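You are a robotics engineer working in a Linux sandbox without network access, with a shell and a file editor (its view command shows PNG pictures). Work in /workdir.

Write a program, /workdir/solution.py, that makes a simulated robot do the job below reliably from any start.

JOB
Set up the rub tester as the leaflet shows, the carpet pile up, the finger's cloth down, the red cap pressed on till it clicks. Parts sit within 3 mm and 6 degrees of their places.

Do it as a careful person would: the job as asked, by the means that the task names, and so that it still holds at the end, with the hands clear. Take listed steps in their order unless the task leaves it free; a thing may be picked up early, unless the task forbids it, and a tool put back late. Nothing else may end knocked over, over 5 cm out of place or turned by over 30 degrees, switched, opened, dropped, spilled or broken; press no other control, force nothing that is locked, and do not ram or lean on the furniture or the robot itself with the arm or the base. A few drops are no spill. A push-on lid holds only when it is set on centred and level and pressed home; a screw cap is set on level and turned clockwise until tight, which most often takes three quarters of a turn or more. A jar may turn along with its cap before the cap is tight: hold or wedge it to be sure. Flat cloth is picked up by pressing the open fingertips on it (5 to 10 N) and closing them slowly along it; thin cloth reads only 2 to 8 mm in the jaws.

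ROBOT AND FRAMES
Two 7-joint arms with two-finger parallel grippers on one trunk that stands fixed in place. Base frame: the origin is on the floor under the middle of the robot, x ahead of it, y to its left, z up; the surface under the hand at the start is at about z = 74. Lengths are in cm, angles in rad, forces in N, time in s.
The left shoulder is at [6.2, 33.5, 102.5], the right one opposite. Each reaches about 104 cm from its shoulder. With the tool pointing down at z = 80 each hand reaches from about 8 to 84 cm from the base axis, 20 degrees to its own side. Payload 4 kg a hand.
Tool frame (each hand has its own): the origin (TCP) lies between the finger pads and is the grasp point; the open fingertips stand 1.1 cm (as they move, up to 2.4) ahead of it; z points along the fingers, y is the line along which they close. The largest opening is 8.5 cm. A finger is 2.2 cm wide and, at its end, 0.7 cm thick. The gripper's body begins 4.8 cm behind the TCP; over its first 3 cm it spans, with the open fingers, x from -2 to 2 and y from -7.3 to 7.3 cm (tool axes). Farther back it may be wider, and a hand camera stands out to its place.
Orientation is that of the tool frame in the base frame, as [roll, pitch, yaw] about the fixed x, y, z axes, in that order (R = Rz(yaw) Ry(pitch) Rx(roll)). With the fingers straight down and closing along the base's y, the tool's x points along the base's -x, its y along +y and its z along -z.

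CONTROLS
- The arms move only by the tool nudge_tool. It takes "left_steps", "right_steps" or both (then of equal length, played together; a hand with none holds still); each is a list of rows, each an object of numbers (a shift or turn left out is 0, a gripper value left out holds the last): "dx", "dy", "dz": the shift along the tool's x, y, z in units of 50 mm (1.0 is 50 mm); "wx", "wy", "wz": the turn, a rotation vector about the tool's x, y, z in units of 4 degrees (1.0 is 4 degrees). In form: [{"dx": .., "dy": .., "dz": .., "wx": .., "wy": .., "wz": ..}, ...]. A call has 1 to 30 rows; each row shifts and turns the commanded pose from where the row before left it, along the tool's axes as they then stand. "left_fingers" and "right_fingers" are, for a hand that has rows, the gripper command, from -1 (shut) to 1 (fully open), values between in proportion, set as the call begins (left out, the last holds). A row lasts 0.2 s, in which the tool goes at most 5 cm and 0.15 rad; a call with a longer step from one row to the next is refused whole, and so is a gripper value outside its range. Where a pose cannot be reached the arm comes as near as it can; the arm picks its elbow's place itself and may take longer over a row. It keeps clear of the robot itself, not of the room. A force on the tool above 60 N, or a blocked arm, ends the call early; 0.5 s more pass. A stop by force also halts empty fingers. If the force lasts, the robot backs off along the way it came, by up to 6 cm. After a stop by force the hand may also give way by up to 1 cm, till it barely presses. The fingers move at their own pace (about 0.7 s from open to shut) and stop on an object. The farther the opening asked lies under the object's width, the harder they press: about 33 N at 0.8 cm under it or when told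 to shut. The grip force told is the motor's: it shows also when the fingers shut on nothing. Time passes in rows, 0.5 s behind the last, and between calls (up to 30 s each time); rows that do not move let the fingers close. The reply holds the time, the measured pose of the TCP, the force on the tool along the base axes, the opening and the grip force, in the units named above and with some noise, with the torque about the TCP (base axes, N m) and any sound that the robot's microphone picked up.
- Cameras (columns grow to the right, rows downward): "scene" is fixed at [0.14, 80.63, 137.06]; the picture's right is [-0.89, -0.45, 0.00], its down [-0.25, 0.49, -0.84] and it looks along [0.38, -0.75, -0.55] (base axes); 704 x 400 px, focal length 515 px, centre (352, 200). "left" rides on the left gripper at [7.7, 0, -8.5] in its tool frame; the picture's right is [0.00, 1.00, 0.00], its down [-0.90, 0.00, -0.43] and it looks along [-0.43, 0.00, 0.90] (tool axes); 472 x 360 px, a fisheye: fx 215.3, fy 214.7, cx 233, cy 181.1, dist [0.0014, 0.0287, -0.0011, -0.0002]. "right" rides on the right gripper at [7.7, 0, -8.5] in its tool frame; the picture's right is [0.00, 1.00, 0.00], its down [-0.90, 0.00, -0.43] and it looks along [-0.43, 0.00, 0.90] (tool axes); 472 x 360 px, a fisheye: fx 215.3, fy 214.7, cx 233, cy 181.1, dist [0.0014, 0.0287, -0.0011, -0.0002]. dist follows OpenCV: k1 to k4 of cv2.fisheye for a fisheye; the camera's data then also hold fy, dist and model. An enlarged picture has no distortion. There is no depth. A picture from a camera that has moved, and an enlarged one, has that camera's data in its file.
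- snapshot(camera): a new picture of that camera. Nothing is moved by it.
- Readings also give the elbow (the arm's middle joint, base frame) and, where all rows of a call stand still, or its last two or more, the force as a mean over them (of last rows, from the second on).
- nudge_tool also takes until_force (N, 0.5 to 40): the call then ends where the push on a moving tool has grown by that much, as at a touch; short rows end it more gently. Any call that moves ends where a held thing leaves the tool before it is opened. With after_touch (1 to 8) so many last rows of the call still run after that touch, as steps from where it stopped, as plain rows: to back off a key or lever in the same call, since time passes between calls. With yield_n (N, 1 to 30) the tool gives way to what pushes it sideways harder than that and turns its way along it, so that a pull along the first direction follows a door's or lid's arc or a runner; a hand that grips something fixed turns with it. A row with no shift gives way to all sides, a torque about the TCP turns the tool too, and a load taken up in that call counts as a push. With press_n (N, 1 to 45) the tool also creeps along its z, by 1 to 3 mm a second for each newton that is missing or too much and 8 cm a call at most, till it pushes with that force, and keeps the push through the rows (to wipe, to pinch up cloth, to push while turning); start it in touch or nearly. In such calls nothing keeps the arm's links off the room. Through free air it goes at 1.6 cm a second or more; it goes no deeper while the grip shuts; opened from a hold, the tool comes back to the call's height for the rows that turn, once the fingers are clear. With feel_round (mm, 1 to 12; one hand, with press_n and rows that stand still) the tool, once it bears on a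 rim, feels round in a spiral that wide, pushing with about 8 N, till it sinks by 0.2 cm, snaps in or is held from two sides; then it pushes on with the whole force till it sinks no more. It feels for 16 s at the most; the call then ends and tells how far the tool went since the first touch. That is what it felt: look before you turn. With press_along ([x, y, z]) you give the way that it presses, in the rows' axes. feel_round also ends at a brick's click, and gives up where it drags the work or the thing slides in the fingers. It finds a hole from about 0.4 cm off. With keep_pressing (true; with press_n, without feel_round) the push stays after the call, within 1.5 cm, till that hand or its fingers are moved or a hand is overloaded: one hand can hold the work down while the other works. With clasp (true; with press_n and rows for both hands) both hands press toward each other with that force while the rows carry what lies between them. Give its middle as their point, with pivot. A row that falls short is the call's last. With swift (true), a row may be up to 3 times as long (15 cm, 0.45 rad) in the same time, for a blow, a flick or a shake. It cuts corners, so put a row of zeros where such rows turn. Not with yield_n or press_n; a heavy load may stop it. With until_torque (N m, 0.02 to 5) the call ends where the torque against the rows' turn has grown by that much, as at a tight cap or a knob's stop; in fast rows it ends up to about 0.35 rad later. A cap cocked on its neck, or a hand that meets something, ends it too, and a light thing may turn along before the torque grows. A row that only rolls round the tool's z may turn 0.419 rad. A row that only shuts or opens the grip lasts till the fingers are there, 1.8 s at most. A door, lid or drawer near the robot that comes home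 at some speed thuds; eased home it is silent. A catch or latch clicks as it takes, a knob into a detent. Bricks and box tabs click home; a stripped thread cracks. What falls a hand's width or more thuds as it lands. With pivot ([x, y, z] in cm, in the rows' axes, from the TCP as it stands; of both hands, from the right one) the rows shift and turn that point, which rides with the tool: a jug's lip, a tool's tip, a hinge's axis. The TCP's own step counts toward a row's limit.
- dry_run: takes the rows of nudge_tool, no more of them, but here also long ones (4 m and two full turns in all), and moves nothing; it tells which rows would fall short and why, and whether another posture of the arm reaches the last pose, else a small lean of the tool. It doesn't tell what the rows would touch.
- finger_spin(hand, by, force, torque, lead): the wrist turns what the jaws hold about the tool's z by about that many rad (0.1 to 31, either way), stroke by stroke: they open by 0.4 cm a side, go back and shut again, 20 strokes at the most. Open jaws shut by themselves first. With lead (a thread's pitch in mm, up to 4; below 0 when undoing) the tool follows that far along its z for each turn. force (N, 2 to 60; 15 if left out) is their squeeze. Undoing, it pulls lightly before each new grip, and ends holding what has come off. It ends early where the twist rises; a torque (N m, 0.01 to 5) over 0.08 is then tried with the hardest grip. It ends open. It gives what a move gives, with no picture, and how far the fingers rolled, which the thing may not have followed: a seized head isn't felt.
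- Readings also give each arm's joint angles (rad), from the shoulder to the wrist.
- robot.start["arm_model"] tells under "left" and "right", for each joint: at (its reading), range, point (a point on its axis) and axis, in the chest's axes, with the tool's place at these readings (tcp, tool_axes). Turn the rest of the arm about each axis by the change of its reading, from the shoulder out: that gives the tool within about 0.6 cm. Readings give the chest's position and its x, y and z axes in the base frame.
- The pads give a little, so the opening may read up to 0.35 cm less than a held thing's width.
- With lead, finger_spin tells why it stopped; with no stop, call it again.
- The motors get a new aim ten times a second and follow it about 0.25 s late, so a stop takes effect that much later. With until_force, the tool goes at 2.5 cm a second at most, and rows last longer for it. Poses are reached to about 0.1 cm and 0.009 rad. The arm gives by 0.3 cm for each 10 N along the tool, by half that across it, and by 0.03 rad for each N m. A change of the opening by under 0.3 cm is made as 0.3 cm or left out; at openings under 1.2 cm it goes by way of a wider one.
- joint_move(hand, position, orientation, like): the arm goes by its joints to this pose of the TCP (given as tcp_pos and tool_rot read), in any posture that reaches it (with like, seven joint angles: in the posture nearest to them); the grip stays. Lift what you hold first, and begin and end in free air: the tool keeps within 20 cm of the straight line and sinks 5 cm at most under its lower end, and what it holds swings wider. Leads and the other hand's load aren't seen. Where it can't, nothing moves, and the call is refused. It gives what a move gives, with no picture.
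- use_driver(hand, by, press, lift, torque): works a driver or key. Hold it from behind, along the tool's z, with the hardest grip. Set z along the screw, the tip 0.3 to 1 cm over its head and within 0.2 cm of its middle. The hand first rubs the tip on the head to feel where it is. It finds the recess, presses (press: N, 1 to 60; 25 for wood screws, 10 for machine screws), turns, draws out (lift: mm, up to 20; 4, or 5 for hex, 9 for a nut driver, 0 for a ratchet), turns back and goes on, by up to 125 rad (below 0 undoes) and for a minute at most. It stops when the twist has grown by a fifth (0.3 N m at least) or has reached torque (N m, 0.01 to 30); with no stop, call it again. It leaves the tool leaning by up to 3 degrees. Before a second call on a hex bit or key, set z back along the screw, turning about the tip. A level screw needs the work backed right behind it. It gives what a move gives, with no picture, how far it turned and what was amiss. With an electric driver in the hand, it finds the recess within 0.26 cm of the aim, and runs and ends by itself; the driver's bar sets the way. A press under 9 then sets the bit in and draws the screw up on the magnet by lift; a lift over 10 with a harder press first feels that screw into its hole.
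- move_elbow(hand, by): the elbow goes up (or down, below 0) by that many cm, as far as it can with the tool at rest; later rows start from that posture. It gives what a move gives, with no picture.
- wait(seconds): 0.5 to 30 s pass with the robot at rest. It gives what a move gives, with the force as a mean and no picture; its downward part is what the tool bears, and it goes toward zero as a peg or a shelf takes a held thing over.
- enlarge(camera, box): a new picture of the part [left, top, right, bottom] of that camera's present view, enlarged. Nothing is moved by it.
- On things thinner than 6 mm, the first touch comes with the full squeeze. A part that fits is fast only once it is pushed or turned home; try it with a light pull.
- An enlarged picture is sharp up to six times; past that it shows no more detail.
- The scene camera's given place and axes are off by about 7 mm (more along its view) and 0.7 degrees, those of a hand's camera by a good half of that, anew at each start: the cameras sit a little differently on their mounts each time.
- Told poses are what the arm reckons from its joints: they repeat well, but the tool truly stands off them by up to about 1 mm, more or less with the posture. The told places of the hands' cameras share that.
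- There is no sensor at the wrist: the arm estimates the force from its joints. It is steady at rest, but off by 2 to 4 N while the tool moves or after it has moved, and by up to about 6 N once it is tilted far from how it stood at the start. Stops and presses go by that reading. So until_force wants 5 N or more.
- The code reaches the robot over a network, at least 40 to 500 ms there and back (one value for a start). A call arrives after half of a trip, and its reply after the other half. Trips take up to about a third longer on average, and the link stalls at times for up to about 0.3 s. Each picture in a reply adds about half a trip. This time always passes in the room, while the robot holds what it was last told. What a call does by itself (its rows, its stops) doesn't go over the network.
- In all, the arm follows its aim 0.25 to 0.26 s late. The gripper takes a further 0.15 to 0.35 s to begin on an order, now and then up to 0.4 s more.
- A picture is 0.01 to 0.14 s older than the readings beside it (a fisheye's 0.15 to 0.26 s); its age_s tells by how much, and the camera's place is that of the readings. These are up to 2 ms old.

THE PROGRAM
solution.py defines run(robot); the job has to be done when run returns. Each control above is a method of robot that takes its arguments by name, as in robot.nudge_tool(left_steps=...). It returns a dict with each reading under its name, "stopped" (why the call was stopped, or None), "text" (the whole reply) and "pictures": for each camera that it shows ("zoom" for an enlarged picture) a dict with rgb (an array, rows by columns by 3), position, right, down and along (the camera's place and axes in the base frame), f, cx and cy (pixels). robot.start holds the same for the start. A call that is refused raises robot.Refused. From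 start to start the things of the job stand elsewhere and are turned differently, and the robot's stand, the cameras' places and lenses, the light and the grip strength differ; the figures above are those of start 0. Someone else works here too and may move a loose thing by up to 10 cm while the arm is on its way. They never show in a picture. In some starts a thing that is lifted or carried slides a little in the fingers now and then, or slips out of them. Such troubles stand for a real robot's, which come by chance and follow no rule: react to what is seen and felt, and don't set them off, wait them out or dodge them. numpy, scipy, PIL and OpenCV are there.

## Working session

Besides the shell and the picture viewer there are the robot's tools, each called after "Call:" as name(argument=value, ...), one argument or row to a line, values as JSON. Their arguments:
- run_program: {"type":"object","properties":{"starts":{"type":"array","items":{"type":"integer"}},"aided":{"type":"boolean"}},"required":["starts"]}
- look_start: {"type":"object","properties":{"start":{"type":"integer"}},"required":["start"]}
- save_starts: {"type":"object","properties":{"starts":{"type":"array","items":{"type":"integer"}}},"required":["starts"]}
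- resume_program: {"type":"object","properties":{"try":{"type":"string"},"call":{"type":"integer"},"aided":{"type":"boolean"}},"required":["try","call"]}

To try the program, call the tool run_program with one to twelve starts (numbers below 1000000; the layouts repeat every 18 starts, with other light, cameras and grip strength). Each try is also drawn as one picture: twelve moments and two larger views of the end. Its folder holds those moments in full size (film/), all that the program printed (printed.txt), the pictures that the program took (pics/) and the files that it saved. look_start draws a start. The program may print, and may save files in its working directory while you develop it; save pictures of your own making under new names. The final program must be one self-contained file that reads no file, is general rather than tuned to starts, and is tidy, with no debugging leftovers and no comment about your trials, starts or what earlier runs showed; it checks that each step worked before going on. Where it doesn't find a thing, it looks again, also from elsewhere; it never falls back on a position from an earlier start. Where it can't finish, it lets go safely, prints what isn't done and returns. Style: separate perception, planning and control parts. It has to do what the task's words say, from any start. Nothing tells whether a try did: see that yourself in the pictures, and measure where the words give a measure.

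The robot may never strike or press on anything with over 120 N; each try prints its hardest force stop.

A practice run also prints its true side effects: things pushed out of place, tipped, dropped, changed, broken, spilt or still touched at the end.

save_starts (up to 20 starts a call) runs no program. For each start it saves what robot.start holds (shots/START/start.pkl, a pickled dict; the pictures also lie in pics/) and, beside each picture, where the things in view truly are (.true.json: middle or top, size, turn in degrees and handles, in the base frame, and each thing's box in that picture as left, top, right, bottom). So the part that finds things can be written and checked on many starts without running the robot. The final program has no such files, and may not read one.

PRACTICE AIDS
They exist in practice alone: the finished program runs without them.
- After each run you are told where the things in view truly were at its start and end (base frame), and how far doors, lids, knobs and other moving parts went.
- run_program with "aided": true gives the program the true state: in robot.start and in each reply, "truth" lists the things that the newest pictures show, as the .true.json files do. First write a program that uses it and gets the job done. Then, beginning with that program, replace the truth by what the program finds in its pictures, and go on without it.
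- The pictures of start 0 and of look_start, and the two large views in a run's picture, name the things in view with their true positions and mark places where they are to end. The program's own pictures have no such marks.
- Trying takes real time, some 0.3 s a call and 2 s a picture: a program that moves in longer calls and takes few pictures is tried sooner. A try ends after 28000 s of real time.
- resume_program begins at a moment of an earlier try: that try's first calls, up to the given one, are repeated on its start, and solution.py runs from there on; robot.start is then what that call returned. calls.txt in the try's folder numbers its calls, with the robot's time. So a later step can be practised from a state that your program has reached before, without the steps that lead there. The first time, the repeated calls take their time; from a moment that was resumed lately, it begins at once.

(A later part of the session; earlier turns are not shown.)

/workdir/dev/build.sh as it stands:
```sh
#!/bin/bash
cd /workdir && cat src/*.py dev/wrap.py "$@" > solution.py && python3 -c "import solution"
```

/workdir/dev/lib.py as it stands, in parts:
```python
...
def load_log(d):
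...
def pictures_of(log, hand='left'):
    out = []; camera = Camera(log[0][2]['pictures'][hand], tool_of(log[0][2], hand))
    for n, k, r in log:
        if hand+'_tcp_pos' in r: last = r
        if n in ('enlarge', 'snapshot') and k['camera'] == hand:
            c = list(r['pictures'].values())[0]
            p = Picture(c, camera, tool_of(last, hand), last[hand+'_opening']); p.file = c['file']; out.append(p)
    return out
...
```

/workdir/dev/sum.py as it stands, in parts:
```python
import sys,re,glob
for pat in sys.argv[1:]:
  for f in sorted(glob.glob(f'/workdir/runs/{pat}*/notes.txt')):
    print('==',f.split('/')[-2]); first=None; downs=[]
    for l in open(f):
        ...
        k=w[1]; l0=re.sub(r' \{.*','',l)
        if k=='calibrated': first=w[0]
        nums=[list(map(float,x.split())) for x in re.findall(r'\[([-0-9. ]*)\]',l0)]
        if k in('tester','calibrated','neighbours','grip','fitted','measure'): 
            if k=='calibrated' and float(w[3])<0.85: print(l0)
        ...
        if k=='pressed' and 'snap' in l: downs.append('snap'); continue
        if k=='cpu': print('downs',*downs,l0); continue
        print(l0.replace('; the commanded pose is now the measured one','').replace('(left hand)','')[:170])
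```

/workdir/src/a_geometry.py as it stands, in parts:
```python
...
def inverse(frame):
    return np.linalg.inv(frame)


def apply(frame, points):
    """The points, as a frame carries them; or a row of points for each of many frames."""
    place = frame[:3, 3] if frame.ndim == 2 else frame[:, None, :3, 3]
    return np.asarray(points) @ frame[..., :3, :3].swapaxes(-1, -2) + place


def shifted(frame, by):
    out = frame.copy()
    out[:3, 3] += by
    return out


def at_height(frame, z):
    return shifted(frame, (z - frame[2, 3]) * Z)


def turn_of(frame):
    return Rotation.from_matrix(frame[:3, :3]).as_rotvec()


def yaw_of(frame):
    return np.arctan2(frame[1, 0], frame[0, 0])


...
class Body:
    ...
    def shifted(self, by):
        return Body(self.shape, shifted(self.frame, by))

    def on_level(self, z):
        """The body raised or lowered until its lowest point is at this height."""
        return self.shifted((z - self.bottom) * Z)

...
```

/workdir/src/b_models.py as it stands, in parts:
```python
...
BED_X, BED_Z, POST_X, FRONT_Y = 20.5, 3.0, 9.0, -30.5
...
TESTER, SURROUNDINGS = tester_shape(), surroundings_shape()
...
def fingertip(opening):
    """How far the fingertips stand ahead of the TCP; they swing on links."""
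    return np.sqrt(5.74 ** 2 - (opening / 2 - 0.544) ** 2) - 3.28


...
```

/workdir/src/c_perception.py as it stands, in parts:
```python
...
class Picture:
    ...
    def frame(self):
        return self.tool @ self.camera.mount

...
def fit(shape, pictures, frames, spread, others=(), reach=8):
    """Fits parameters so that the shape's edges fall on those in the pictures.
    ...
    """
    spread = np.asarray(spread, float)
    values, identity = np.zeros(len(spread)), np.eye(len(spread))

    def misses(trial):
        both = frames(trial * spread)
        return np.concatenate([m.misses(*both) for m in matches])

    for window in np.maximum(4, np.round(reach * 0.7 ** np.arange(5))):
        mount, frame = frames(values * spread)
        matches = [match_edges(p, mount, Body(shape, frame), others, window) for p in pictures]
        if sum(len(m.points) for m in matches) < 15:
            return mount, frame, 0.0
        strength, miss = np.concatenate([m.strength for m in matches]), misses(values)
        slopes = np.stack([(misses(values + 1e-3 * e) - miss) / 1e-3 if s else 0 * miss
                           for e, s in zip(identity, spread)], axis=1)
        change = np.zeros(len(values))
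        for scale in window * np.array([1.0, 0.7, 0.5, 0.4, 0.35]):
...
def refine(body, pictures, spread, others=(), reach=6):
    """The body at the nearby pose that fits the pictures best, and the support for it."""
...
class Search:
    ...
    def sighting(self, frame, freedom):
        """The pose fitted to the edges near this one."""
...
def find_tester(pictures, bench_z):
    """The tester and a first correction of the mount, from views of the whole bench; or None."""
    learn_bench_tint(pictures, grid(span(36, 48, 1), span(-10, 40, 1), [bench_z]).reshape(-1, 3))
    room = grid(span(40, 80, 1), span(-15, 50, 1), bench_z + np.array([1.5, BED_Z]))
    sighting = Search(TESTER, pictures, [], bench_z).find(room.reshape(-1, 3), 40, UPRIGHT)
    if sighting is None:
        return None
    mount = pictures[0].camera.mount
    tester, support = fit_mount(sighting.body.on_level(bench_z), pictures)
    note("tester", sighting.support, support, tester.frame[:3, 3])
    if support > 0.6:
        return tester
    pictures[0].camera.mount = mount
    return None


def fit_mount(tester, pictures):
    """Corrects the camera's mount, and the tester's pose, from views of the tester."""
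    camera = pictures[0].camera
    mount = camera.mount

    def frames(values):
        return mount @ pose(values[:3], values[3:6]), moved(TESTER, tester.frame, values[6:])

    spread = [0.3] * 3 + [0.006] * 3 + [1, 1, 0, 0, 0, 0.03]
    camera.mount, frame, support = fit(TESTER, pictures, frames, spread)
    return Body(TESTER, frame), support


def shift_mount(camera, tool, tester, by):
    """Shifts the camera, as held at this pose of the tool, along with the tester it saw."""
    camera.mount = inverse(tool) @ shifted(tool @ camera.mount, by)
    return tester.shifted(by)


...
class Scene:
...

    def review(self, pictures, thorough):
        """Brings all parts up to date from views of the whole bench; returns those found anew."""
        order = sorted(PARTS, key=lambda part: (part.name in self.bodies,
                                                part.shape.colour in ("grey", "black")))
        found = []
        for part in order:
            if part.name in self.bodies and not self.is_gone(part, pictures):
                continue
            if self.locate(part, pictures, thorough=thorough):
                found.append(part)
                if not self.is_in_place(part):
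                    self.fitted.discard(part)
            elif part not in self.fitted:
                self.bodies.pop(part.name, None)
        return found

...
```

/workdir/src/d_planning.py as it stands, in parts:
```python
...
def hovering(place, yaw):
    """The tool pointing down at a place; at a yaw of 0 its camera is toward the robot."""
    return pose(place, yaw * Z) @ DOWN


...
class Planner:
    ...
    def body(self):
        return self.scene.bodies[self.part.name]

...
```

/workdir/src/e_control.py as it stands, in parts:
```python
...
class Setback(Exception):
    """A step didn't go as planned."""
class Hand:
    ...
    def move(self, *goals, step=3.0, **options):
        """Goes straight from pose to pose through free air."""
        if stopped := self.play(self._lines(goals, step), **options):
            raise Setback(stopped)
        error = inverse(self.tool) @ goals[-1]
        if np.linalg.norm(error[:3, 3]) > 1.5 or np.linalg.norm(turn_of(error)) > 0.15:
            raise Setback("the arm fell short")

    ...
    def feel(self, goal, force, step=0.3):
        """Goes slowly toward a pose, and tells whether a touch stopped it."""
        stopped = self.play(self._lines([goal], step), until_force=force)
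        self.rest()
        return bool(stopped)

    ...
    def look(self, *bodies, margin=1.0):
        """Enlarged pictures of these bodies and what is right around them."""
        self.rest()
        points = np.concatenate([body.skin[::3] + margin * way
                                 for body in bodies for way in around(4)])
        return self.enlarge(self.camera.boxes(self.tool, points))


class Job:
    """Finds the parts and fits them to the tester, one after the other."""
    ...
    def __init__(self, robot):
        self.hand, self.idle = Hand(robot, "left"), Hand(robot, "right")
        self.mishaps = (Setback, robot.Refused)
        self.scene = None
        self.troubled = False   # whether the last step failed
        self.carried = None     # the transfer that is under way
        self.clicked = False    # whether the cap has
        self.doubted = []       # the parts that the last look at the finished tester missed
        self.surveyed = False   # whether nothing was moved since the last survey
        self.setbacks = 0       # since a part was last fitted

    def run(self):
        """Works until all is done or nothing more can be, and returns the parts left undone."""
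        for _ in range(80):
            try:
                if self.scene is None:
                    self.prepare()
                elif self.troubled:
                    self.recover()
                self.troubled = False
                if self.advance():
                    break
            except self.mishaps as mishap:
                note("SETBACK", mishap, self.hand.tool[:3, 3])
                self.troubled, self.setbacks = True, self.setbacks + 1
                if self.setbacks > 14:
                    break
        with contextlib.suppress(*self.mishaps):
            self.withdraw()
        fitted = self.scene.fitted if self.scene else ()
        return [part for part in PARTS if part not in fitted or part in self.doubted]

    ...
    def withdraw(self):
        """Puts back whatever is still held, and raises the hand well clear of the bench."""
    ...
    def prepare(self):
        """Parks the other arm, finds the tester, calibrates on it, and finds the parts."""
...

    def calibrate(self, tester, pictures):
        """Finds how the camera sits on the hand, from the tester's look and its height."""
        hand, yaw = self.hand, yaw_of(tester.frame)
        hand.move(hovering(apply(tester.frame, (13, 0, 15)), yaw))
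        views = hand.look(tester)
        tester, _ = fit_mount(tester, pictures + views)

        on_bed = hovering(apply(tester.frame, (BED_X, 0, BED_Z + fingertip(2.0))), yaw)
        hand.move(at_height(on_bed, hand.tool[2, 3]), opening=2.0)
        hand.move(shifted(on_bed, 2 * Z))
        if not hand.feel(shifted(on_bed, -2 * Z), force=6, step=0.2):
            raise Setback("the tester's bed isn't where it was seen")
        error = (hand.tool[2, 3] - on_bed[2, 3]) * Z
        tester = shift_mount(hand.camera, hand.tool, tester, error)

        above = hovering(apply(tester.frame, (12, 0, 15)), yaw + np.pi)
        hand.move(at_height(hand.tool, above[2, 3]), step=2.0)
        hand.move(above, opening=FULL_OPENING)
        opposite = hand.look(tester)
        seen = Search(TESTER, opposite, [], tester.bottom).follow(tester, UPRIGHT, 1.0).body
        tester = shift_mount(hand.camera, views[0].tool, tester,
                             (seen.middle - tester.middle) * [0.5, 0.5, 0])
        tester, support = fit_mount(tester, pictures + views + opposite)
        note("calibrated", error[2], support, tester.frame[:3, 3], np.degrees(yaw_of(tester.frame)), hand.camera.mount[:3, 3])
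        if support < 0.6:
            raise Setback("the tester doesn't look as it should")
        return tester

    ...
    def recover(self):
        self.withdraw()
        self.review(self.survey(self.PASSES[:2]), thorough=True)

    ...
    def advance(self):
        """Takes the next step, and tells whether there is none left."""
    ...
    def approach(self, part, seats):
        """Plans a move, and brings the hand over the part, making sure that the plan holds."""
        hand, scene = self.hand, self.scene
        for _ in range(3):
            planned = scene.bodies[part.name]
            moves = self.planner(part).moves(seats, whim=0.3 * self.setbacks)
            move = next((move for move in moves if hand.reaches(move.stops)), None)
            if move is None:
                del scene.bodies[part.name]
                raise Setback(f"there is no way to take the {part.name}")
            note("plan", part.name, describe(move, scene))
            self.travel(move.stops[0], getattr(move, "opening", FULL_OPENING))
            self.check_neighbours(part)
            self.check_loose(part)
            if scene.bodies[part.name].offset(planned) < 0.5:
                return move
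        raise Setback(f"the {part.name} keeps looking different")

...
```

```bash
cd /workdir && python3 dev/sum.py 016
```

```text
== 016_start2
#132 down [0.11 -0.10 0.87] [-0.10 -2.10 0.90]
#132 SETBACK the frame left the hand [63.64 6.55 81.05]
#162 locate frame 0.40 -59/229 0.94 96/306 0.81 115/304
#162    at [20.42 0.05 4.47] [0.00 0.00 1.00]
#172 locate frame 0.39 22/129 0.97 155/226 0.56 80/244
#172    at [20.49 0.04 4.45] [0.00 0.00 1.00]
#243 held arm 0.98 76/70 [-0.06 -0.00 -0.25] [0.000 -0.013 0.000]
#408 final 0
downs 0.057 0.13 0.09 0.11 snap 0.09 0.016 #412 cpu 66.99
== 016_start3
#47 calibrated 0.06 0.70 [58.77 36.97 73.97] -90.01 [8.03 0.28 -8.96]
#53 follow carpet 1.00 45/38 0.33
#75 held carpet 0.55 23/54 [-0.18 -0.07 0.70] [-0.00 0.08 -0.00]
#75 SETBACK the carpet isn't in the hand as it was taken [58.74 16.47 80.92]
#112 locate carpet 0.94 135/174 0.77 -74/115 0.94 136/175
#112    at [39.74 -4.43 0.40] [0.00 0.00 1.00]
#123 locate carpet 0.63 74/112 0.00 0/0 0.58 76/112
#123    at [39.78 -4.54 0.40] [0.00 0.00 1.00]
#128 follow carpet 1.00 45/38 0.34
#147 SETBACK stopped in row 11 : the held thing left the tool [58.66 16.51 83.64]
#181 locate carpet 0.63 -10/126 0.65 -9/114 0.93 36/121
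#181    at [20.45 0.23 3.15] [-0.04 0.16 0.99]
#191 locate carpet 0.62 1/12 0.34 22/95 0.70 50/104
#191    at [20.30 -0.45 3.72] [0.00 -0.11 0.99]
#192 plan carpet seat grip 0 at [-0.  -0.   2.4] lean [6, 0] open 7.2
#196 follow carpet 0.79 30/38 0.94
#197 plan carpet seat grip 0 at [ 0.  -0.   2.4] lean [13, 0] open 7.2
#202 follow carpet 0.95 41/38 0.72
#203 plan carpet seat grip 0 at [-0.  -0.   2.3] lean [1, 0] open 7.2
#231 held carpet 0.50 16/46 [0.06 0.07 0.29] [0.001 -0.017 0.004]
#231 SETBACK the carpet isn't in the hand as it was taken [58.71 16.46 81.03]
#267 locate carpet 0.67 -41/124 0.72 30/123 0.92 73/124
#267    at [20.44 0.52 3.19] [-0.04 0.14 0.99]
#276 locate carpet None 0.49 30/96 0.52 42/112
#276 SETBACK the carpet isn't to be seen [57.82 20.20 86.30]
#306 locate carpet 0.67 -15/142 0.82 26/132 0.93 72/127
#306    at [20.44 0.49 3.31] [-0.04 0.15 0.99]
#317 locate carpet 0.67 1/12 0.61 30/97 0.60 51/111
#317    at [20.55 0.17 4.06] [0.01 -0.11 0.99]
#318 plan carpet seat grip 0 at [ 0.  -0.   2.3] lean [7, 0] open 7.2
#322 follow carpet 0.98 24/38 0.60
#323 plan carpet seat grip 0 at [0.  0.  2.3] lean [3, 0] open 7.2
#350 held carpet 0.51 20/55 [-0.15 -0.00 0.66] [0.00 0.09 -0.00]
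#350 SETBACK the carpet isn't in the hand as it was taken [58.78 16.53 81.00]
#385 locate carpet 0.62 -23/144 0.76 6/113 0.89 27/114
#385    at [20.47 0.18 3.13] [-0.03 0.13 0.99]
#394 locate carpet None 0.55 29/92 0.68 49/92
#394    at [20.53 -0.38 3.53] [-0.01 -0.20 0.98]
#395 plan carpet DRAG at [20.7 -0.2  6.5] way [ 1.2 -5.9  0. ]
#399 follow carpet 0.92 34/33 0.39
#403 dragged [-5.66 -1.19 -1.04] [2.70 1.50 3.20]
#435 locate carpet 0.57 -26/125 0.86 -2/114 0.68 15/99
#435    at [-24.32 -10.40 6.30] [0.13 -0.99 -0.02]
#444 locate carpet 0.38 -14/102 0.00 0/0 0.35 7/103
#444 SETBACK the carpet isn't to be seen [44.61 62.46 94.60]
#470 locate carpet 0.66 -14/144 0.85 -3/118 0.69 10/136
#470    at [20.48 -0.13 3.42] [0.00 0.00 1.00]
#479 locate carpet None 0.73 38/94 0.67 55/87
#479    at [20.35 -0.63 3.19] [-0.01 -0.11 0.99]
#480 plan carpet DRAG at [20.1 -0.2  6.1] way [-3.3 -5.   0. ]
#484 follow carpet 0.93 33/35 0.49
#488 dragged [-4.70 3.06 -0.68] [3.90 -3.50 4.90]
#521 locate carpet 0.63 -14/137 0.87 -1/120 0.71 -23/128
#521    at [20.40 -0.13 3.42] [0.00 0.00 1.00]
#532 locate carpet None 0.76 38/94 0.68 55/88
#532    at [20.22 -0.63 3.24] [-0.01 -0.11 0.99]
#533 plan carpet DRAG at [19.6 -1.   6.1] way [-3.3 -5.   0. ]
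#537 follow carpet 0.92 29/32 0.39
#541 dragged [-4.55 3.08 -0.63] [3.40 -2.30 8.30]
#572 locate carpet 0.62 -12/139 0.86 -2/117 0.85 -14/119
#572    at [20.37 -0.15 3.41] [0.00 0.00 1.00]
#584 locate carpet None 0.76 37/93 0.68 54/89
#584    at [20.21 -0.62 3.26] [-0.00 -0.12 0.99]
#585 plan carpet DRAG at [20.4 -0.5  6.1] way [ 1.2 -5.9  0. ]
#590 follow carpet 0.92 30/32 0.46
#594 dragged [-5.61 -1.11 -0.72] [4.10 0.00 5.20]
#626 locate carpet 0.55 -14/143 0.89 -3/117 0.67 -18/130
#626    at [20.37 -0.15 3.42] [0.00 0.00 1.00]
#636 locate carpet None 0.74 37/92 0.68 54/88
#636    at [20.22 -0.59 3.23] [-0.01 -0.11 0.99]
#637 plan carpet DRAG at [19.4 -0.4  6.1] way [-1.2 -5.9  0. ]
#641 follow carpet 0.93 29/32 0.45
#645 dragged [-5.51 1.07 -0.68] [3.20 0.20 4.50]
#677 locate carpet 0.56 -19/140 0.86 -1/116 0.68 -25/127
#677    at [20.40 -0.16 3.41] [0.00 0.00 1.00]
#687 locate carpet None 0.76 38/94 0.68 56/88
#687    at [20.22 -0.63 3.22] [-0.01 -0.10 0.99]
#688 plan carpet DRAG at [20.9 -1.2  6. ] way [-1.2 -5.9  0. ]
#692 follow carpet 0.91 30/32 0.42
#696 dragged [-5.87 1.31 -1.03] [0.00 0.50 -0.10]
#730 locate carpet 0.55 -18/125 0.87 1/116 0.76 11/154
#730    at [20.24 -0.79 3.97] [0.03 0.02 1.00]
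#742 locate carpet None 0.72 36/95 0.73 56/88
#742    at [20.42 -0.62 3.21] [-0.01 -0.11 0.99]
#743 plan carpet DRAG at [20.5 -1.2  6. ] way [-3.3 -5.   0. ]
#747 follow carpet 0.94 30/32 0.41
#751 dragged [-4.72 3.17 -0.63] [1.50 -3.60 6.50]
#783 locate carpet 0.66 -6/138 0.88 -2/116 0.78 21/151
#783    at [20.39 -0.68 3.87] [-0.00 0.18 0.98]
#793 locate carpet None 0.70 33/92 0.67 56/87
#793    at [20.27 -0.65 3.20] [-0.01 -0.12 0.99]
#794 plan carpet DRAG at [20.7 -1.6  5.9] way [ 1.2 -5.9  0. ]
#799 follow carpet 0.90 30/32 0.44
#803 dragged [-5.96 -1.26 -1.25] [0.50 -1.00 -0.20]
#835 locate carpet 0.61 -20/124 0.87 -0/118 0.68 9/91
#835    at [20.43 -0.14 3.41] [0.00 0.00 1.00]
#844 locate carpet 0.63 0/13 0.74 39/94 0.68 56/90
#844    at [20.27 -0.62 3.25] [-0.01 -0.11 0.99]
#845 plan carpet DRAG at [20.3 -0.4  6.1] way [ 1.2 -5.9  0. ]
#850 follow carpet 0.92 31/32 0.44
#854 dragged [-5.73 -1.24 -0.69] [0.00 0.50 2.00]
#887 locate carpet 0.62 -10/143 0.88 -2/114 0.79 -18/131
#887    at [20.44 -0.13 3.42] [0.00 0.00 1.00]
#896 locate carpet None 0.78 36/93 0.64 55/87
#896    at [20.30 -0.61 3.18] [-0.01 -0.10 1.00]
#897 plan carpet DRAG at [20.3 -0.8  6. ] way [-1.2 -5.9  0. ]
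#901 follow carpet 0.94 30/32 0.48
#905 dragged [-5.81 1.19 -1.10] [-1.50 -0.80 0.50]
#938 locate carpet 0.60 -17/123 0.86 -5/118 0.77 18/150
#938    at [20.44 -0.69 3.88] [0.00 0.18 0.98]
#947 locate carpet None 0.76 40/96 0.69 54/89
#947    at [20.40 -0.60 3.24] [-0.01 -0.12 0.99]
#948 plan carpet DRAG at [21.1 -0.6  6.1] way [ 1.2 -5.9  0. ]
#953 follow carpet 0.94 33/36 0.43
#957 dragged [-5.79 -1.17 -1.02] [0.70 0.30 -0.50]
#991 locate carpet 0.60 -7/136 0.85 -2/116 0.75 10/146
#991    at [20.43 -0.60 3.73] [0.04 0.04 1.00]
#1000 locate carpet None 0.77 39/95 0.69 53/89
#1000    at [20.39 -0.61 3.19] [-0.01 -0.10 0.99]
#1001 plan carpet DRAG at [20.3  0.1  6.1] way [-3.3 -5.   0. ]
#1005 follow carpet 0.95 32/35 0.48
#1009 dragged [-4.98 3.34 -0.62] [0.00 0.10 1.00]
#1041 locate carpet 0.54 -16/126 0.86 0/113 0.69 -23/125
#1041    at [20.44 -0.16 3.41] [0.00 0.00 1.00]
#1053 locate carpet None 0.77 38/94 0.68 56/88
#1053    at [20.25 -0.64 3.23] [-0.01 -0.11 0.99]
#1054 plan carpet DRAG at [20.1 -1.   6. ] way [-1.2 -5.9  0. ]
#1058 follow carpet 0.91 30/32 0.41
#1062 dragged [-5.79 1.21 -1.04] [0.10 -1.20 0.90]
#1094 locate carpet 0.58 -32/124 0.89 -4/117 0.74 7/148
#1094    at [20.41 -0.10 3.42] [0.00 0.00 1.00]
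#1104 locate carpet None 0.75 38/92 0.66 54/88
#1104    at [20.25 -0.59 3.23] [-0.01 -0.11 0.99]
#1105 plan carpet DRAG at [20.8 -0.4  6.1] way [ 1.2 -5.9  0. ]
#1110 follow carpet 0.94 30/32 0.44
#1114 dragged [-5.64 -1.03 -0.66] [4.30 0.60 6.00]
#1145 locate carpet 0.60 8/124 0.87 -2/110 0.66 -10/122
#1145    at [20.41 -0.15 3.42] [0.00 0.00 1.00]
#1155 locate carpet None 0.77 37/94 0.67 56/88
#1155    at [20.24 -0.63 3.25] [-0.02 -0.08 1.00]
#1156 plan carpet DRAG at [20.4 -0.7  6.1] way [ 3.3 -5.   0. ]
#1160 follow carpet 0.91 30/32 0.40
#1164 dragged [-4.69 -3.21 -0.68] [1.50 2.20 6.70]
#1195 locate carpet 0.59 8/124 0.84 1/110 0.70 -22/124
#1195    at [20.52 -0.14 3.42] [0.00 0.00 1.00]
#1205 locate carpet None 0.79 39/95 0.68 54/88
#1205    at [20.36 -0.63 3.20] [-0.01 -0.11 0.99]
#1206 plan carpet DRAG at [21.2 -1.4  5.9] way [-3.3 -5.   0. ]
#1210 follow carpet 0.94 34/35 0.49
#1215 dragged [-4.72 3.21 -0.50] [3.10 -3.20 5.10]
#1247 locate carpet 0.56 -18/125 0.86 -0/116 0.79 18/151
#1247    at [20.48 -0.67 3.87] [0.00 0.17 0.99]
#1256 locate carpet None 0.76 40/96 0.67 54/85
#1256    at [20.35 -0.62 3.20] [-0.00 -0.12 0.99]
#1257 plan carpet DRAG at [19.7 -0.4  6.1] way [-3.3 -5.   0. ]
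#1262 follow carpet 0.95 30/32 0.57
#1263 plan carpet seat grip 0 at [-0.   0.   2.3] lean [4, 0] open 7.2
#1267 follow carpet 0.95 27/38 0.75
#1268 plan carpet seat grip 0 at [-0.  -0.   2.3] lean [2, 0] open 7.2
#1272 follow carpet 0.89 31/35 0.80
#1272 SETBACK the carpet keeps looking different [58.66 16.55 87.64]
#1307 plan carpet seat grip 0 at [ 0.  -0.   2.3] lean [7, 0] open 7.2
#1311 follow carpet 0.97 26/38 0.74
#1312 plan carpet seat grip 0 at [-0.   0.   2.3] lean [1, 0] open 7.2
#1339 held carpet 0.54 22/53 [-0.23 -0.10 0.51] [-0.00 0.08 -0.01]
#1339 SETBACK the carpet isn't in the hand as it was taken [58.81 16.52 81.08]
#1374 locate carpet 0.61 5/124 0.85 25/124 0.88 51/107
#1374    at [20.45 0.49 3.01] [0.00 0.14 0.99]
#1384 locate carpet 0.68 1/13 0.55 25/90 0.52 41/109
#1384 SETBACK the carpet isn't to be seen [57.78 20.21 85.66]
#1415 locate carpet 0.58 4/126 0.77 22/121 0.72 -29/126
#1415    at [20.45 0.17 3.38] [0.00 0.00 1.00]
#1425 locate carpet None 0.56 26/92 0.54 45/107
#1425 SETBACK the carpet isn't to be seen [57.50 20.22 85.72]
#1455 locate carpet 0.60 7/124 0.75 24/117 0.85 56/101
#1455    at [20.54 0.40 3.03] [-0.02 0.10 1.00]
#1467 locate carpet 0.69 1/13 0.57 25/91 0.55 43/108
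#1467 SETBACK the carpet isn't to be seen [57.70 20.10 85.71]
#1499 locate carpet 0.54 -19/141 0.80 28/118 0.82 60/114
#1499    at [20.53 0.42 3.11] [-0.02 0.09 1.00]
#1509 locate carpet 0.54 -0/15 0.57 26/93 0.52 46/108
#1509 SETBACK the carpet isn't to be seen [57.69 20.14 85.83]
#1542 locate carpet 0.55 -18/140 0.81 24/119 0.88 49/108
#1542    at [20.46 0.50 3.05] [0.00 0.17 0.99]
#1554 locate carpet 0.67 1/13 0.54 24/92 0.54 43/108
#1554 SETBACK the carpet isn't to be seen [57.71 20.20 85.85]
#1583 locate carpet 0.56 -22/144 0.89 28/127 0.95 52/114
#1583    at [20.54 0.45 3.15] [-0.02 0.17 0.98]
#1595 locate carpet 0.65 1/13 0.57 27/92 0.55 42/110
#1595 SETBACK the carpet isn't to be seen [57.73 20.11 86.10]
#1629 locate carpet 0.63 -21/142 0.89 38/122 0.82 -14/112
#1629    at [20.47 0.23 3.37] [0.00 0.00 1.00]
#1639 locate carpet 0.67 1/13 0.56 26/94 0.54 41/109
#1639 SETBACK the carpet isn't to be seen [57.49 20.15 85.67]
downs #1643 cpu 764.62
== 016_start4
#384 final 0
downs 0.12 0.053 0.15 0.014 0.1 snap 0.1 0.01 #388 cpu 43.39
```

```bash
cd /workdir && head -4 runs/016_start3/notes.txt; grep -h calibrated runs/010_start3/notes.txt; cat > dev/t16.py <<'E'
exec(open('/workdir/dev/lib.py').read())
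d='/workdir/runs/016_start3'; log=load_log(d)[:48]
pics=pictures_of(log); print(len(pics), pics[0].camera.mount[:3,3])
cam=pics[0].camera; m0=cam.mount.copy()
def note(*a): print(*a)
T=find_tester(pics[:12],74.0)
def show(tag,T,s): print(tag,round(s,2),np.round(T.frame[:3,3],2),np.round(cam.mount[:3,3],2),np.round(np.degrees(turn_of(inverse(m0)@cam.mount)),2),[round(refine(T,[p],np.zeros(6)+1e-4)[1],2) for p in pics])
show('first',T,0)
for i in range(3):
    T,s=fit_mount(T,pics[:12]); show('again',T,s)
for i in range(3):
    T,s=fit_mount(T,pics[:14]); show('views',T,s)
for i in range(3):
    T,s=fit_mount(T,pics); show('all',T,s)
E
python3 dev/t16.py
```

```text
#32 tester 0.62 0.74 [59.01 36.96 73.91]
#47    follow 0.97 123/191 or 0.97 123/191 0.00
#47 calibrated 0.06 0.70 [58.77 36.97 73.97] -90.01 [8.03 0.28 -8.96]
#47 locate carpet 0.94 128/167
#31 calibrated 0.37 0.97 [58.50 36.97 73.95] -90.08 [8.03 0.65 -8.91]
16 [ 7.710038    0.01273046 -8.42000902]
tester 0.6243670582771301 0.735133171081543 [59.01176645 36.95729477 73.91213203]
first 0 [59.01 36.96 73.91] [ 8.14 -0.   -8.91] [-0.39  0.27 -0.04] [0.0, 0.64, 0.0, 0.48, 0.0, 0.47, 0.93, 0.93, 0.96, 0.92, 0.89, 0.82, 0.09, 0.2, 0.92, 0.96]
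again 0.91 [58.54 36.95 73.91] [ 8.    0.51 -8.89] [-0.16  0.17 -0.02] [0.0, 0.95, 0.0, 0.98, 0.0, 0.93, 0.93, 0.93, 0.96, 0.91, 0.88, 0.81, 0.6, 0.9, 0.98, 0.96]
again 0.94 [58.53 36.95 73.91] [ 7.99  0.55 -8.88] [-0.14  0.11 -0.04] [0.0, 0.95, 0.0, 0.98, 0.0, 0.93, 0.93, 0.93, 0.97, 0.92, 0.88, 0.83, 0.87, 0.95, 0.99, 0.96]
again 0.94 [58.53 36.95 73.91] [ 7.99  0.55 -8.88] [-0.14  0.1  -0.04] [0.0, 0.95, 0.0, 0.98, 0.0, 0.93, 0.93, 0.93, 0.97, 0.93, 0.88, 0.83, 0.87, 0.95, 0.99, 0.96]
views 0.94 [58.52 36.95 73.91] [ 7.98  0.63 -8.91] [-0.15  0.   -0.12] [0.0, 0.95, 0.0, 0.98, 0.0, 0.92, 0.93, 0.95, 0.96, 0.92, 0.89, 0.85, 0.92, 0.98, 0.98, 0.95]
views 0.94 [58.52 36.95 73.91] [ 7.98  0.63 -8.91] [-0.15 -0.   -0.12] [0.0, 0.95, 0.0, 0.98, 0.0, 0.92, 0.93, 0.95, 0.96, 0.92, 0.89, 0.85, 0.92, 0.98, 0.98, 0.95]
views 0.94 [58.52 36.95 73.91] [ 7.98  0.63 -8.91] [-0.15 -0.   -0.12] [0.0, 0.95, 0.0, 0.98, 0.0, 0.92, 0.93, 0.95, 0.96, 0.92, 0.89, 0.85, 0.92, 0.98, 0.98, 0.95]
all 0.95 [58.51 36.97 73.91] [ 8.02  0.6  -8.9 ] [-0.2   0.05 -0.12] [0.0, 0.94, 0.0, 0.98, 0.0, 0.92, 0.94, 0.93, 0.97, 0.91, 0.9, 0.87, 0.91, 0.98, 0.99, 0.96]
all 0.95 [58.51 36.97 73.91] [ 8.02  0.6  -8.9 ] [-0.2   0.05 -0.12] [0.0, 0.94, 0.0, 0.98, 0.0, 0.92, 0.94, 0.93, 0.97, 0.91, 0.9, 0.87, 0.91, 0.98, 0.99, 0.96]
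all 0.95 [58.51 36.97 73.91] [ 8.02  0.6  -8.9 ] [-0.2   0.05 -0.12] [0.0, 0.94, 0.0, 0.98, 0.0, 0.92, 0.94, 0.93, 0.97, 0.91, 0.9, 0.87, 0.92, 0.98, 0.99, 0.96]
```

```bash
cd /workdir && python3 - <<'E'
p='src/c_perception.py'; s=open(p).read()
s=s.replace("    for window in np.maximum(4, np.round(reach * 0.7 ** np.arange(5))):\n","    for window in np.round(np.r_[np.geomspace(reach, 4, 1 + reach // 3), 4, 4]):\n")
s=s.replace("def fit_mount(tester, pictures):","def fit_mount(tester, pictures, reach):").replace("fit(TESTER, pictures, frames, spread)","fit(TESTER, pictures, frames, spread, reach=reach)")
s=s.replace("fit_mount(sighting.body.on_level(bench_z), pictures)","fit_mount(sighting.body.on_level(bench_z), pictures, reach=24)")
s=s.replace("    if support > 0.6:\n        return tester","    if support > 0.7:\n        return tester")
open(p,'w').write(s)
p='src/e_control.py'; s=open(p).read()
a=s.index('    def calibrate('); b=s.index('    def review(')
s=s[:a]+'''    def calibrate(self, tester, pictures):
        """Finds how the camera sits on the hand, from the tester's look and its height."""
        hand, yaw, views = self.hand, yaw_of(tester.frame), []
        for x, turn in ((12, np.pi), (13, 0)):
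            hand.move(hovering(apply(tester.frame, (x, 0, 15)), yaw + turn))
            views += hand.look(tester)
        tester, support = fit_mount(tester, pictures + views, reach=15)
        note("calibrated", 0.0, support, tester.frame[:3, 3], np.degrees(yaw_of(tester.frame)), hand.camera.mount[:3, 3], [round(refine(tester, [p], np.zeros(6) + 1e-4)[1], 2) for p in views])
        if support < 0.8:
            raise Setback("the tester doesn't look as it should")
        on_bed = hovering(apply(tester.frame, (BED_X, 0, BED_Z + fingertip(2.0))), yaw)
        hand.move(at_height(on_bed, hand.tool[2, 3]), opening=2.0)
        hand.move(shifted(on_bed, 3 * Z))
        if not hand.feel(shifted(on_bed, -3 * Z), force=6, step=0.2):
            raise Setback("the tester's bed isn't where it was seen")
        note("touch", hand.tool[2, 3] - on_bed[2, 3])
        return shift_mount(hand.camera, hand.tool, tester, (hand.tool[2, 3] - on_bed[2, 3]) * Z)

'''+s[b:]
a=s.index('        for _ in range(80):'); b=s.index('        with contextlib.suppress(*self.mishaps):\n            self.withdraw()')
s=s[:a]+'''        while self.steps < 20 and self.setbacks < 12:
            self.steps += 1
            try:
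                if self.scene is None:
                    self.prepare()
                elif self.troubled:
                    self.recover()
                self.troubled = False
                if self.advance():
                    break
            except self.mishaps as mishap:
                note("SETBACK", mishap, self.hand.tool[:3, 3])
                self.troubled, self.setbacks = True, self.setbacks + 1
'''+s[b:]
s=s.replace('''        self.setbacks = 0       # since a part was last fitted
''','''        self.steps = self.setbacks = 0  # since a part was last fitted
''').replace('''            self.setbacks = 0
            return False''','''            self.steps = self.setbacks = 0
            return False''')
s=s.replace("whim=0.3 * self.setbacks","whim=0.3 * (self.steps - 1)")
open(p,'w').write(s)
p='dev/sum.py'; s=open(p).read()
s=s.replace("'fitted','measure')","'fitted','measure','touch')").replace("if k=='calibrated': first=w[0]","if k=='touch': first=w[0]")
s=s.replace("        print(l0.replace(","        n+=1\n        if n>int(os.environ.get('N',30)): continue\n        print(l0.replace(").replace("first=None; downs=[]","first=None; downs=[]; n=0").replace("import sys,re,glob","import sys,re,glob,os")
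s=s.replace("print('downs',*downs,l0)","print('downs',*downs,l0,'lines',n)")
open(p,'w').write(s)
E
cat > dev/h_calib.py <<'E'
Job.advance = lambda self: True
E
dev/build.sh dev/h_calib.py
```

```text
(no output)
```

Call:
run_program(
  starts=[3,41,42,43,44,45,46,47],
)

```text
start 3: the program ran to its end; ended at 105 s after 50 calls; force stops 0; side effects: none; picture: runs/017_start3/film.png
truly, at the start (base frame, cm): purple carpet specimen middle [54.1, -3.0, 74.5], turned -16.0 degrees; hold-down frame middle [39.5, 14.2, 74.4], turned -7.0 degrees; crank block middle [40.7, 43.5, 76.1], turned -26.0 degrees; rubbing arm middle [32.3, 32.9, 74.5], turned -89.0 degrees; rubbing finger middle [41.7, 21.3, 77.8], turned -89.0 degrees; blue ring weight middle [57.7, 52.1, 75.1], turned 71.0 degrees; red retaining cap middle [45.7, 22.3, 75.2], turned -153.0 degrees; green tube plug middle [33.6, -15.3, 74.7], turned 179.0 degrees; green tube plug middle [41.6, -15.3, 74.7], turned 179.0 degrees; yellow tube plug middle [49.6, -15.3, 74.7], turned 179.0 degrees; blue tube plug middle [37.6, -33.3, 74.7], turned 179.0 degrees; blue tube plug middle [45.6, -33.3, 74.7], turned 179.0 degrees
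truly, at the end (base frame, cm): purple carpet specimen middle [54.1, -3.0, 74.5], turned -16.0 degrees; hold-down frame middle [39.5, 14.2, 74.4], turned -7.0 degrees; crank block middle [40.7, 43.5, 76.1], turned -26.0 degrees; rubbing arm middle [32.3, 32.9, 74.5], turned -89.0 degrees; rubbing finger middle [41.7, 21.3, 77.8], turned -89.0 degrees; blue ring weight middle [57.7, 52.1, 75.1], turned 71.0 degrees; red retaining cap middle [45.7, 22.3, 75.2], turned -153.0 degrees; leaflet middle [79.5, 21.8, 87.3], turned -84.0 degrees; blue tube plug middle [37.6, -33.3, 74.7], turned 179.0 degrees; blue tube plug middle [45.6, -33.3, 74.7], turned 179.0 degrees; yellow tube plug middle [49.6, -15.3, 74.7], turned 179.0 degrees; green tube plug middle [33.6, -15.3, 74.7], turned 179.0 degrees; green tube plug middle [41.6, -15.3, 74.7], turned 179.0 degrees
Not done: not in place are the carpet, frame, block, arm, cap, finger, weight

start 41: the program ran to its end; ended at 143 s after 59 calls; force stops 0; side effects: none; picture: runs/017_start41/film.png
truly, at the start (base frame, cm): purple carpet specimen middle [63.2, -11.8, 74.5], turned -60.0 degrees; hold-down frame middle [47.3, -1.3, 74.4], turned -121.0 degrees; crank block middle [56.3, 36.5, 76.1], turned -68.0 degrees; rubbing arm middle [43.8, 31.9, 74.5], turned -91.0 degrees; rubbing finger middle [58.2, 11.0, 77.8], turned -77.0 degrees; blue ring weight middle [58.6, 16.9, 75.1], turned -100.0 degrees; red retaining cap middle [49.1, 30.8, 75.2], turned 139.0 degrees; green tube plug middle [43.6, -25.3, 74.7], turned 179.0 degrees; green tube plug middle [51.6, -25.3, 74.7], turned 179.0 degrees
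truly, at the end (base frame, cm): purple carpet specimen middle [63.2, -11.8, 74.5], turned -60.0 degrees; hold-down frame middle [47.3, -1.3, 74.4], turned -121.0 degrees; crank block middle [56.3, 36.5, 76.1], turned -68.0 degrees; rubbing arm middle [43.8, 31.9, 74.5], turned -91.0 degrees; rubbing finger middle [58.2, 11.0, 77.8], turned -77.0 degrees; blue ring weight middle [58.6, 16.9, 75.1], turned -100.0 degrees; red retaining cap middle [49.1, 30.8, 75.2], turned 139.0 degrees; blue tube plug middle [47.6, -43.3, 74.7], turned 179.0 degrees; green tube plug middle [43.6, -25.3, 74.7], turned 179.0 degrees; green tube plug middle [51.6, -25.3, 74.7], turned 179.0 degrees; blue tube plug middle [55.6, -43.3, 74.7], turned 179.0 degrees; yellow tube plug middle [59.6, -25.3, 74.7], turned 179.0 degrees
Not done: not in place are the carpet, frame, block, arm, cap, finger, weight

start 42: the program ran to its end; ended at 118 s after 48 calls; force stops 0; side effects: none; picture: runs/017_start42/film.png
truly, at the start (base frame, cm): purple carpet specimen middle [61.8, -6.9, 74.5], turned -120.0 degrees; hold-down frame middle [46.9, -4.3, 74.4], turned 101.0 degrees; crank block middle [54.3, 19.8, 76.1], turned 105.0 degrees; rubbing arm middle [46.8, 37.1, 74.5], turned -108.0 degrees; rubbing finger middle [59.4, 30.9, 77.8], turned -120.0 degrees; blue ring weight middle [47.7, 13.1, 75.1], turned -180.0 degrees; red retaining cap middle [42.4, 18.6, 75.2], turned -15.0 degrees; green tube plug middle [43.6, -20.3, 74.7], turned 179.0 degrees; green tube plug middle [51.6, -20.3, 74.7], turned 179.0 degrees; yellow tube plug middle [59.6, -20.3, 74.7], turned 179.0 degrees; blue tube plug middle [47.6, -38.3, 74.7], turned 179.0 degrees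; blue tube plug middle [55.6, -38.3, 74.7], turned 179.0 degrees
truly, at the end (base frame, cm): purple carpet specimen middle [61.8, -6.9, 74.5], turned -120.0 degrees; hold-down frame middle [46.9, -4.3, 74.4], turned 101.0 degrees; crank block middle [54.3, 19.8, 76.1], turned 105.0 degrees; rubbing arm middle [46.8, 37.1, 74.5], turned -108.0 degrees; rubbing finger middle [59.4, 30.9, 77.8], turned -120.0 degrees; blue ring weight middle [47.7, 13.1, 75.1], turned -180.0 degrees; red retaining cap middle [42.4, 18.6, 75.2], turned -15.0 degrees; leaflet middle [91.6, 7.3, 87.3], turned -98.0 degrees; blue tube plug middle [47.6, -38.3, 74.7], turned 179.0 degrees; green tube plug middle [43.6, -20.3, 74.7], turned 179.0 degrees; blue tube plug middle [55.6, -38.3, 74.7], turned 179.0 degrees; yellow tube plug middle [59.6, -20.3, 74.7], turned 179.0 degrees; green tube plug middle [51.6, -20.3, 74.7], turned 179.0 degrees
Not done: not in place are the carpet, frame, block, arm, cap, finger, weight

start 43: the program ran to its end; ended at 97 s after 46 calls; force stops 0; side effects: none; picture: runs/017_start43/film.png
truly, at the start (base frame, cm): purple carpet specimen middle [56.5, -8.1, 74.5], turned -56.0 degrees; hold-down frame middle [40.2, -5.9, 74.4], turned 93.0 degrees; crank block middle [54.4, 39.0, 76.1], turned -22.0 degrees; rubbing arm middle [40.5, 22.4, 74.5], turned 105.0 degrees; rubbing finger middle [50.8, 30.6, 77.8], turned -56.0 degrees; blue ring weight middle [50.6, 10.5, 75.1], turned 149.0 degrees; red retaining cap middle [44.5, 39.8, 75.2], turned 177.0 degrees; green tube plug middle [38.6, -25.3, 74.7], turned 179.0 degrees
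truly, at the end (base frame, cm): purple carpet specimen middle [56.5, -8.1, 74.5], turned -56.0 degrees; hold-down frame middle [40.2, -5.9, 74.4], turned 93.0 degrees; crank block middle [54.4, 39.0, 76.1], turned -22.0 degrees; rubbing arm middle [40.5, 22.4, 74.5], turned 105.0 degrees; rubbing finger middle [50.8, 30.6, 77.8], turned -56.0 degrees; blue ring weight middle [50.6, 10.5, 75.1], turned 149.0 degrees; red retaining cap middle [44.5, 39.8, 75.2], turned 177.0 degrees; leaflet middle [89.8, 16.3, 87.3], turned -86.0 degrees; blue tube plug middle [42.6, -43.3, 74.7], turned 179.0 degrees; green tube plug middle [38.6, -25.3, 74.7], turned 179.0 degrees; blue tube plug middle [50.6, -43.3, 74.7], turned 179.0 degrees; green tube plug middle [46.6, -25.3, 74.7], turned 179.0 degrees; yellow tube plug middle [54.6, -25.3, 74.7], turned 179.0 degrees
Not done: not in place are the carpet, frame, block, arm, cap, finger, weight

start 44: the program ran to its end; ended at 105 s after 47 calls; force stops 0; side effects: none; picture: runs/017_start44/film.png
truly, at the start (base frame, cm): purple carpet specimen middle [47.7, -1.3, 74.5], turned -114.0 degrees; hold-down frame middle [36.6, 0.1, 74.4], turned -80.0 degrees; crank block middle [52.4, 39.2, 76.1], turned -26.0 degrees; rubbing arm middle [35.8, 29.1, 74.5], turned 93.0 degrees; rubbing finger middle [45.2, 28.8, 77.8], turned -125.0 degrees; blue ring weight middle [50.1, 16.0, 75.1], turned -134.0 degrees; red retaining cap middle [44.1, 15.0, 75.2], turned -172.0 degrees; green tube plug middle [33.6, -25.3, 74.7], turned 179.0 degrees; green tube plug middle [41.6, -25.3, 74.7], turned 179.0 degrees; yellow tube plug middle [49.6, -25.3, 74.7], turned 179.0 degrees
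truly, at the end (base frame, cm): purple carpet specimen middle [47.7, -1.3, 74.5], turned -114.0 degrees; hold-down frame middle [36.6, 0.1, 74.4], turned -80.0 degrees; crank block middle [52.4, 39.2, 76.1], turned -26.0 degrees; rubbing arm middle [35.8, 29.1, 74.5], turned 93.0 degrees; rubbing finger middle [45.2, 28.8, 77.8], turned -125.0 degrees; blue ring weight middle [50.1, 16.0, 75.1], turned -134.0 degrees; red retaining cap middle [44.1, 15.0, 75.2], turned -172.0 degrees; leaflet middle [79.7, 4.3, 87.3], turned -109.0 degrees; blue tube plug middle [37.6, -43.3, 74.7], turned 179.0 degrees; blue tube plug middle [45.6, -43.3, 74.7], turned 179.0 degrees; green tube plug middle [33.6, -25.3, 74.7], turned 179.0 degrees; green tube plug middle [41.6, -25.3, 74.7], turned 179.0 degrees; yellow tube plug middle [49.6, -25.3, 74.7], turned 179.0 degrees
Not done: not in place are the carpet, frame, block, arm, cap, finger, weight

start 45: the program ran to its end; ended at 109 s after 47 calls; force stops 0; side effects: none; picture: runs/017_start45/film.png
truly, at the start (base frame, cm): purple carpet specimen middle [54.6, -0.3, 74.5], turned -93.0 degrees; hold-down frame middle [44.0, -12.0, 74.4], turned -105.0 degrees; crank block middle [54.0, 43.1, 76.1], turned 42.0 degrees; rubbing arm middle [47.5, 19.8, 74.5], turned -81.0 degrees; rubbing finger middle [59.5, 12.2, 77.8], turned -76.0 degrees; blue ring weight middle [56.4, 32.1, 75.1], turned -60.0 degrees; red retaining cap middle [45.2, 0.5, 75.2], turned -3.0 degrees; green tube plug middle [43.6, -25.3, 74.7], turned 179.0 degrees; green tube plug middle [51.6, -25.3, 74.7], turned 179.0 degrees; yellow tube plug middle [59.6, -25.3, 74.7], turned 179.0 degrees
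truly, at the end (base frame, cm): purple carpet specimen middle [54.6, -0.3, 74.5], turned -93.0 degrees; hold-down frame middle [44.0, -12.0, 74.4], turned -105.0 degrees; crank block middle [54.0, 43.1, 76.1], turned 42.0 degrees; rubbing arm middle [47.5, 19.8, 74.5], turned -81.0 degrees; rubbing finger middle [59.5, 12.2, 77.8], turned -76.0 degrees; blue ring weight middle [56.4, 32.1, 75.1], turned -60.0 degrees; red retaining cap middle [45.2, 0.5, 75.2], turned -3.0 degrees; leaflet middle [88.1, 8.9, 87.3], turned -88.0 degrees; blue tube plug middle [47.6, -43.3, 74.7], turned 179.0 degrees; green tube plug middle [43.6, -25.3, 74.7], turned 179.0 degrees; green tube plug middle [51.6, -25.3, 74.7], turned 179.0 degrees; yellow tube plug middle [59.6, -25.3, 74.7], turned 179.0 degrees; blue tube plug middle [55.6, -43.3, 74.7], turned 179.0 degrees
Not done: not in place are the carpet, frame, block, arm, cap, finger, weight

start 46: the program ran to its end; ended at 110 s after 47 calls; force stops 0; side effects: none; picture: runs/017_start46/film.png
truly, at the start (base frame, cm): purple carpet specimen middle [55.2, -10.6, 74.5], turned 14.0 degrees; hold-down frame middle [36.2, -4.2, 74.4], turned -95.0 degrees; crank block middle [42.4, 27.3, 76.1], turned 124.0 degrees; rubbing arm middle [34.3, 21.6, 74.5], turned -101.0 degrees; rubbing finger middle [41.3, 21.2, 77.8], turned -64.0 degrees; blue ring weight middle [49.4, 8.5, 75.1], turned 12.0 degrees; red retaining cap middle [54.0, 41.0, 75.2], turned -85.0 degrees; green tube plug middle [33.6, -25.3, 74.7], turned 179.0 degrees; green tube plug middle [41.6, -25.3, 74.7], turned 179.0 degrees; yellow tube plug middle [49.6, -25.3, 74.7], turned 179.0 degrees
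truly, at the end (base frame, cm): purple carpet specimen middle [55.2, -10.6, 74.5], turned 14.0 degrees; hold-down frame middle [36.2, -4.2, 74.4], turned -95.0 degrees; crank block middle [42.4, 27.3, 76.1], turned 124.0 degrees; rubbing arm middle [34.3, 21.6, 74.5], turned -101.0 degrees; rubbing finger middle [41.3, 21.2, 77.8], turned -64.0 degrees; blue ring weight middle [49.4, 8.5, 75.1], turned 12.0 degrees; red retaining cap middle [54.0, 41.0, 75.2], turned -85.0 degrees; leaflet middle [77.1, 10.4, 87.3], turned -94.0 degrees; blue tube plug middle [37.6, -43.3, 74.7], turned 179.0 degrees; blue tube plug middle [45.6, -43.3, 74.7], turned 179.0 degrees; green tube plug middle [33.6, -25.3, 74.7], turned 179.0 degrees; green tube plug middle [41.6, -25.3, 74.7], turned 179.0 degrees; yellow tube plug middle [49.6, -25.3, 74.7], turned 179.0 degrees
Not done: not in place are the carpet, frame, block, arm, cap, finger, weight

start 47: the program ran to its end; ended at 92 s after 48 calls; force stops 0; side effects: none; picture: runs/017_start47/film.png
truly, at the start (base frame, cm): purple carpet specimen middle [53.5, -3.9, 74.5], turned 91.0 degrees; hold-down frame middle [42.9, -1.0, 74.4], turned -88.0 degrees; crank block middle [48.4, 25.9, 76.1], turned 41.0 degrees; rubbing arm middle [48.3, 43.2, 74.5], turned 72.0 degrees; rubbing finger middle [54.3, 23.6, 77.8], turned -86.0 degrees; blue ring weight middle [54.7, 14.3, 75.1], turned 48.0 degrees; red retaining cap middle [48.2, 14.0, 75.2], turned -120.0 degrees; green tube plug middle [43.6, -25.3, 74.7], turned 179.0 degrees; green tube plug middle [51.6, -25.3, 74.7], turned 179.0 degrees; yellow tube plug middle [59.6, -25.3, 74.7], turned 179.0 degrees
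truly, at the end (base frame, cm): purple carpet specimen middle [53.5, -3.9, 74.5], turned 91.0 degrees; hold-down frame middle [42.9, -1.0, 74.4], turned -88.0 degrees; crank block middle [48.4, 25.9, 76.1], turned 41.0 degrees; rubbing arm middle [48.3, 43.2, 74.5], turned 72.0 degrees; rubbing finger middle [54.3, 23.6, 77.8], turned -86.0 degrees; blue ring weight middle [54.7, 14.3, 75.1], turned 48.0 degrees; red retaining cap middle [48.2, 14.0, 75.2], turned -120.0 degrees; leaflet middle [90.9, 16.4, 87.3], turned -91.0 degrees; blue tube plug middle [47.6, -43.3, 74.7], turned 179.0 degrees; green tube plug middle [43.6, -25.3, 74.7], turned 179.0 degrees; green tube plug middle [51.6, -25.3, 74.7], turned 179.0 degrees; yellow tube plug middle [59.6, -25.3, 74.7], turned 179.0 degrees; blue tube plug middle [55.6, -43.3, 74.7], turned 179.0 degrees
Not done: not in place are the carpet, frame, block, arm, cap, finger, weight
```

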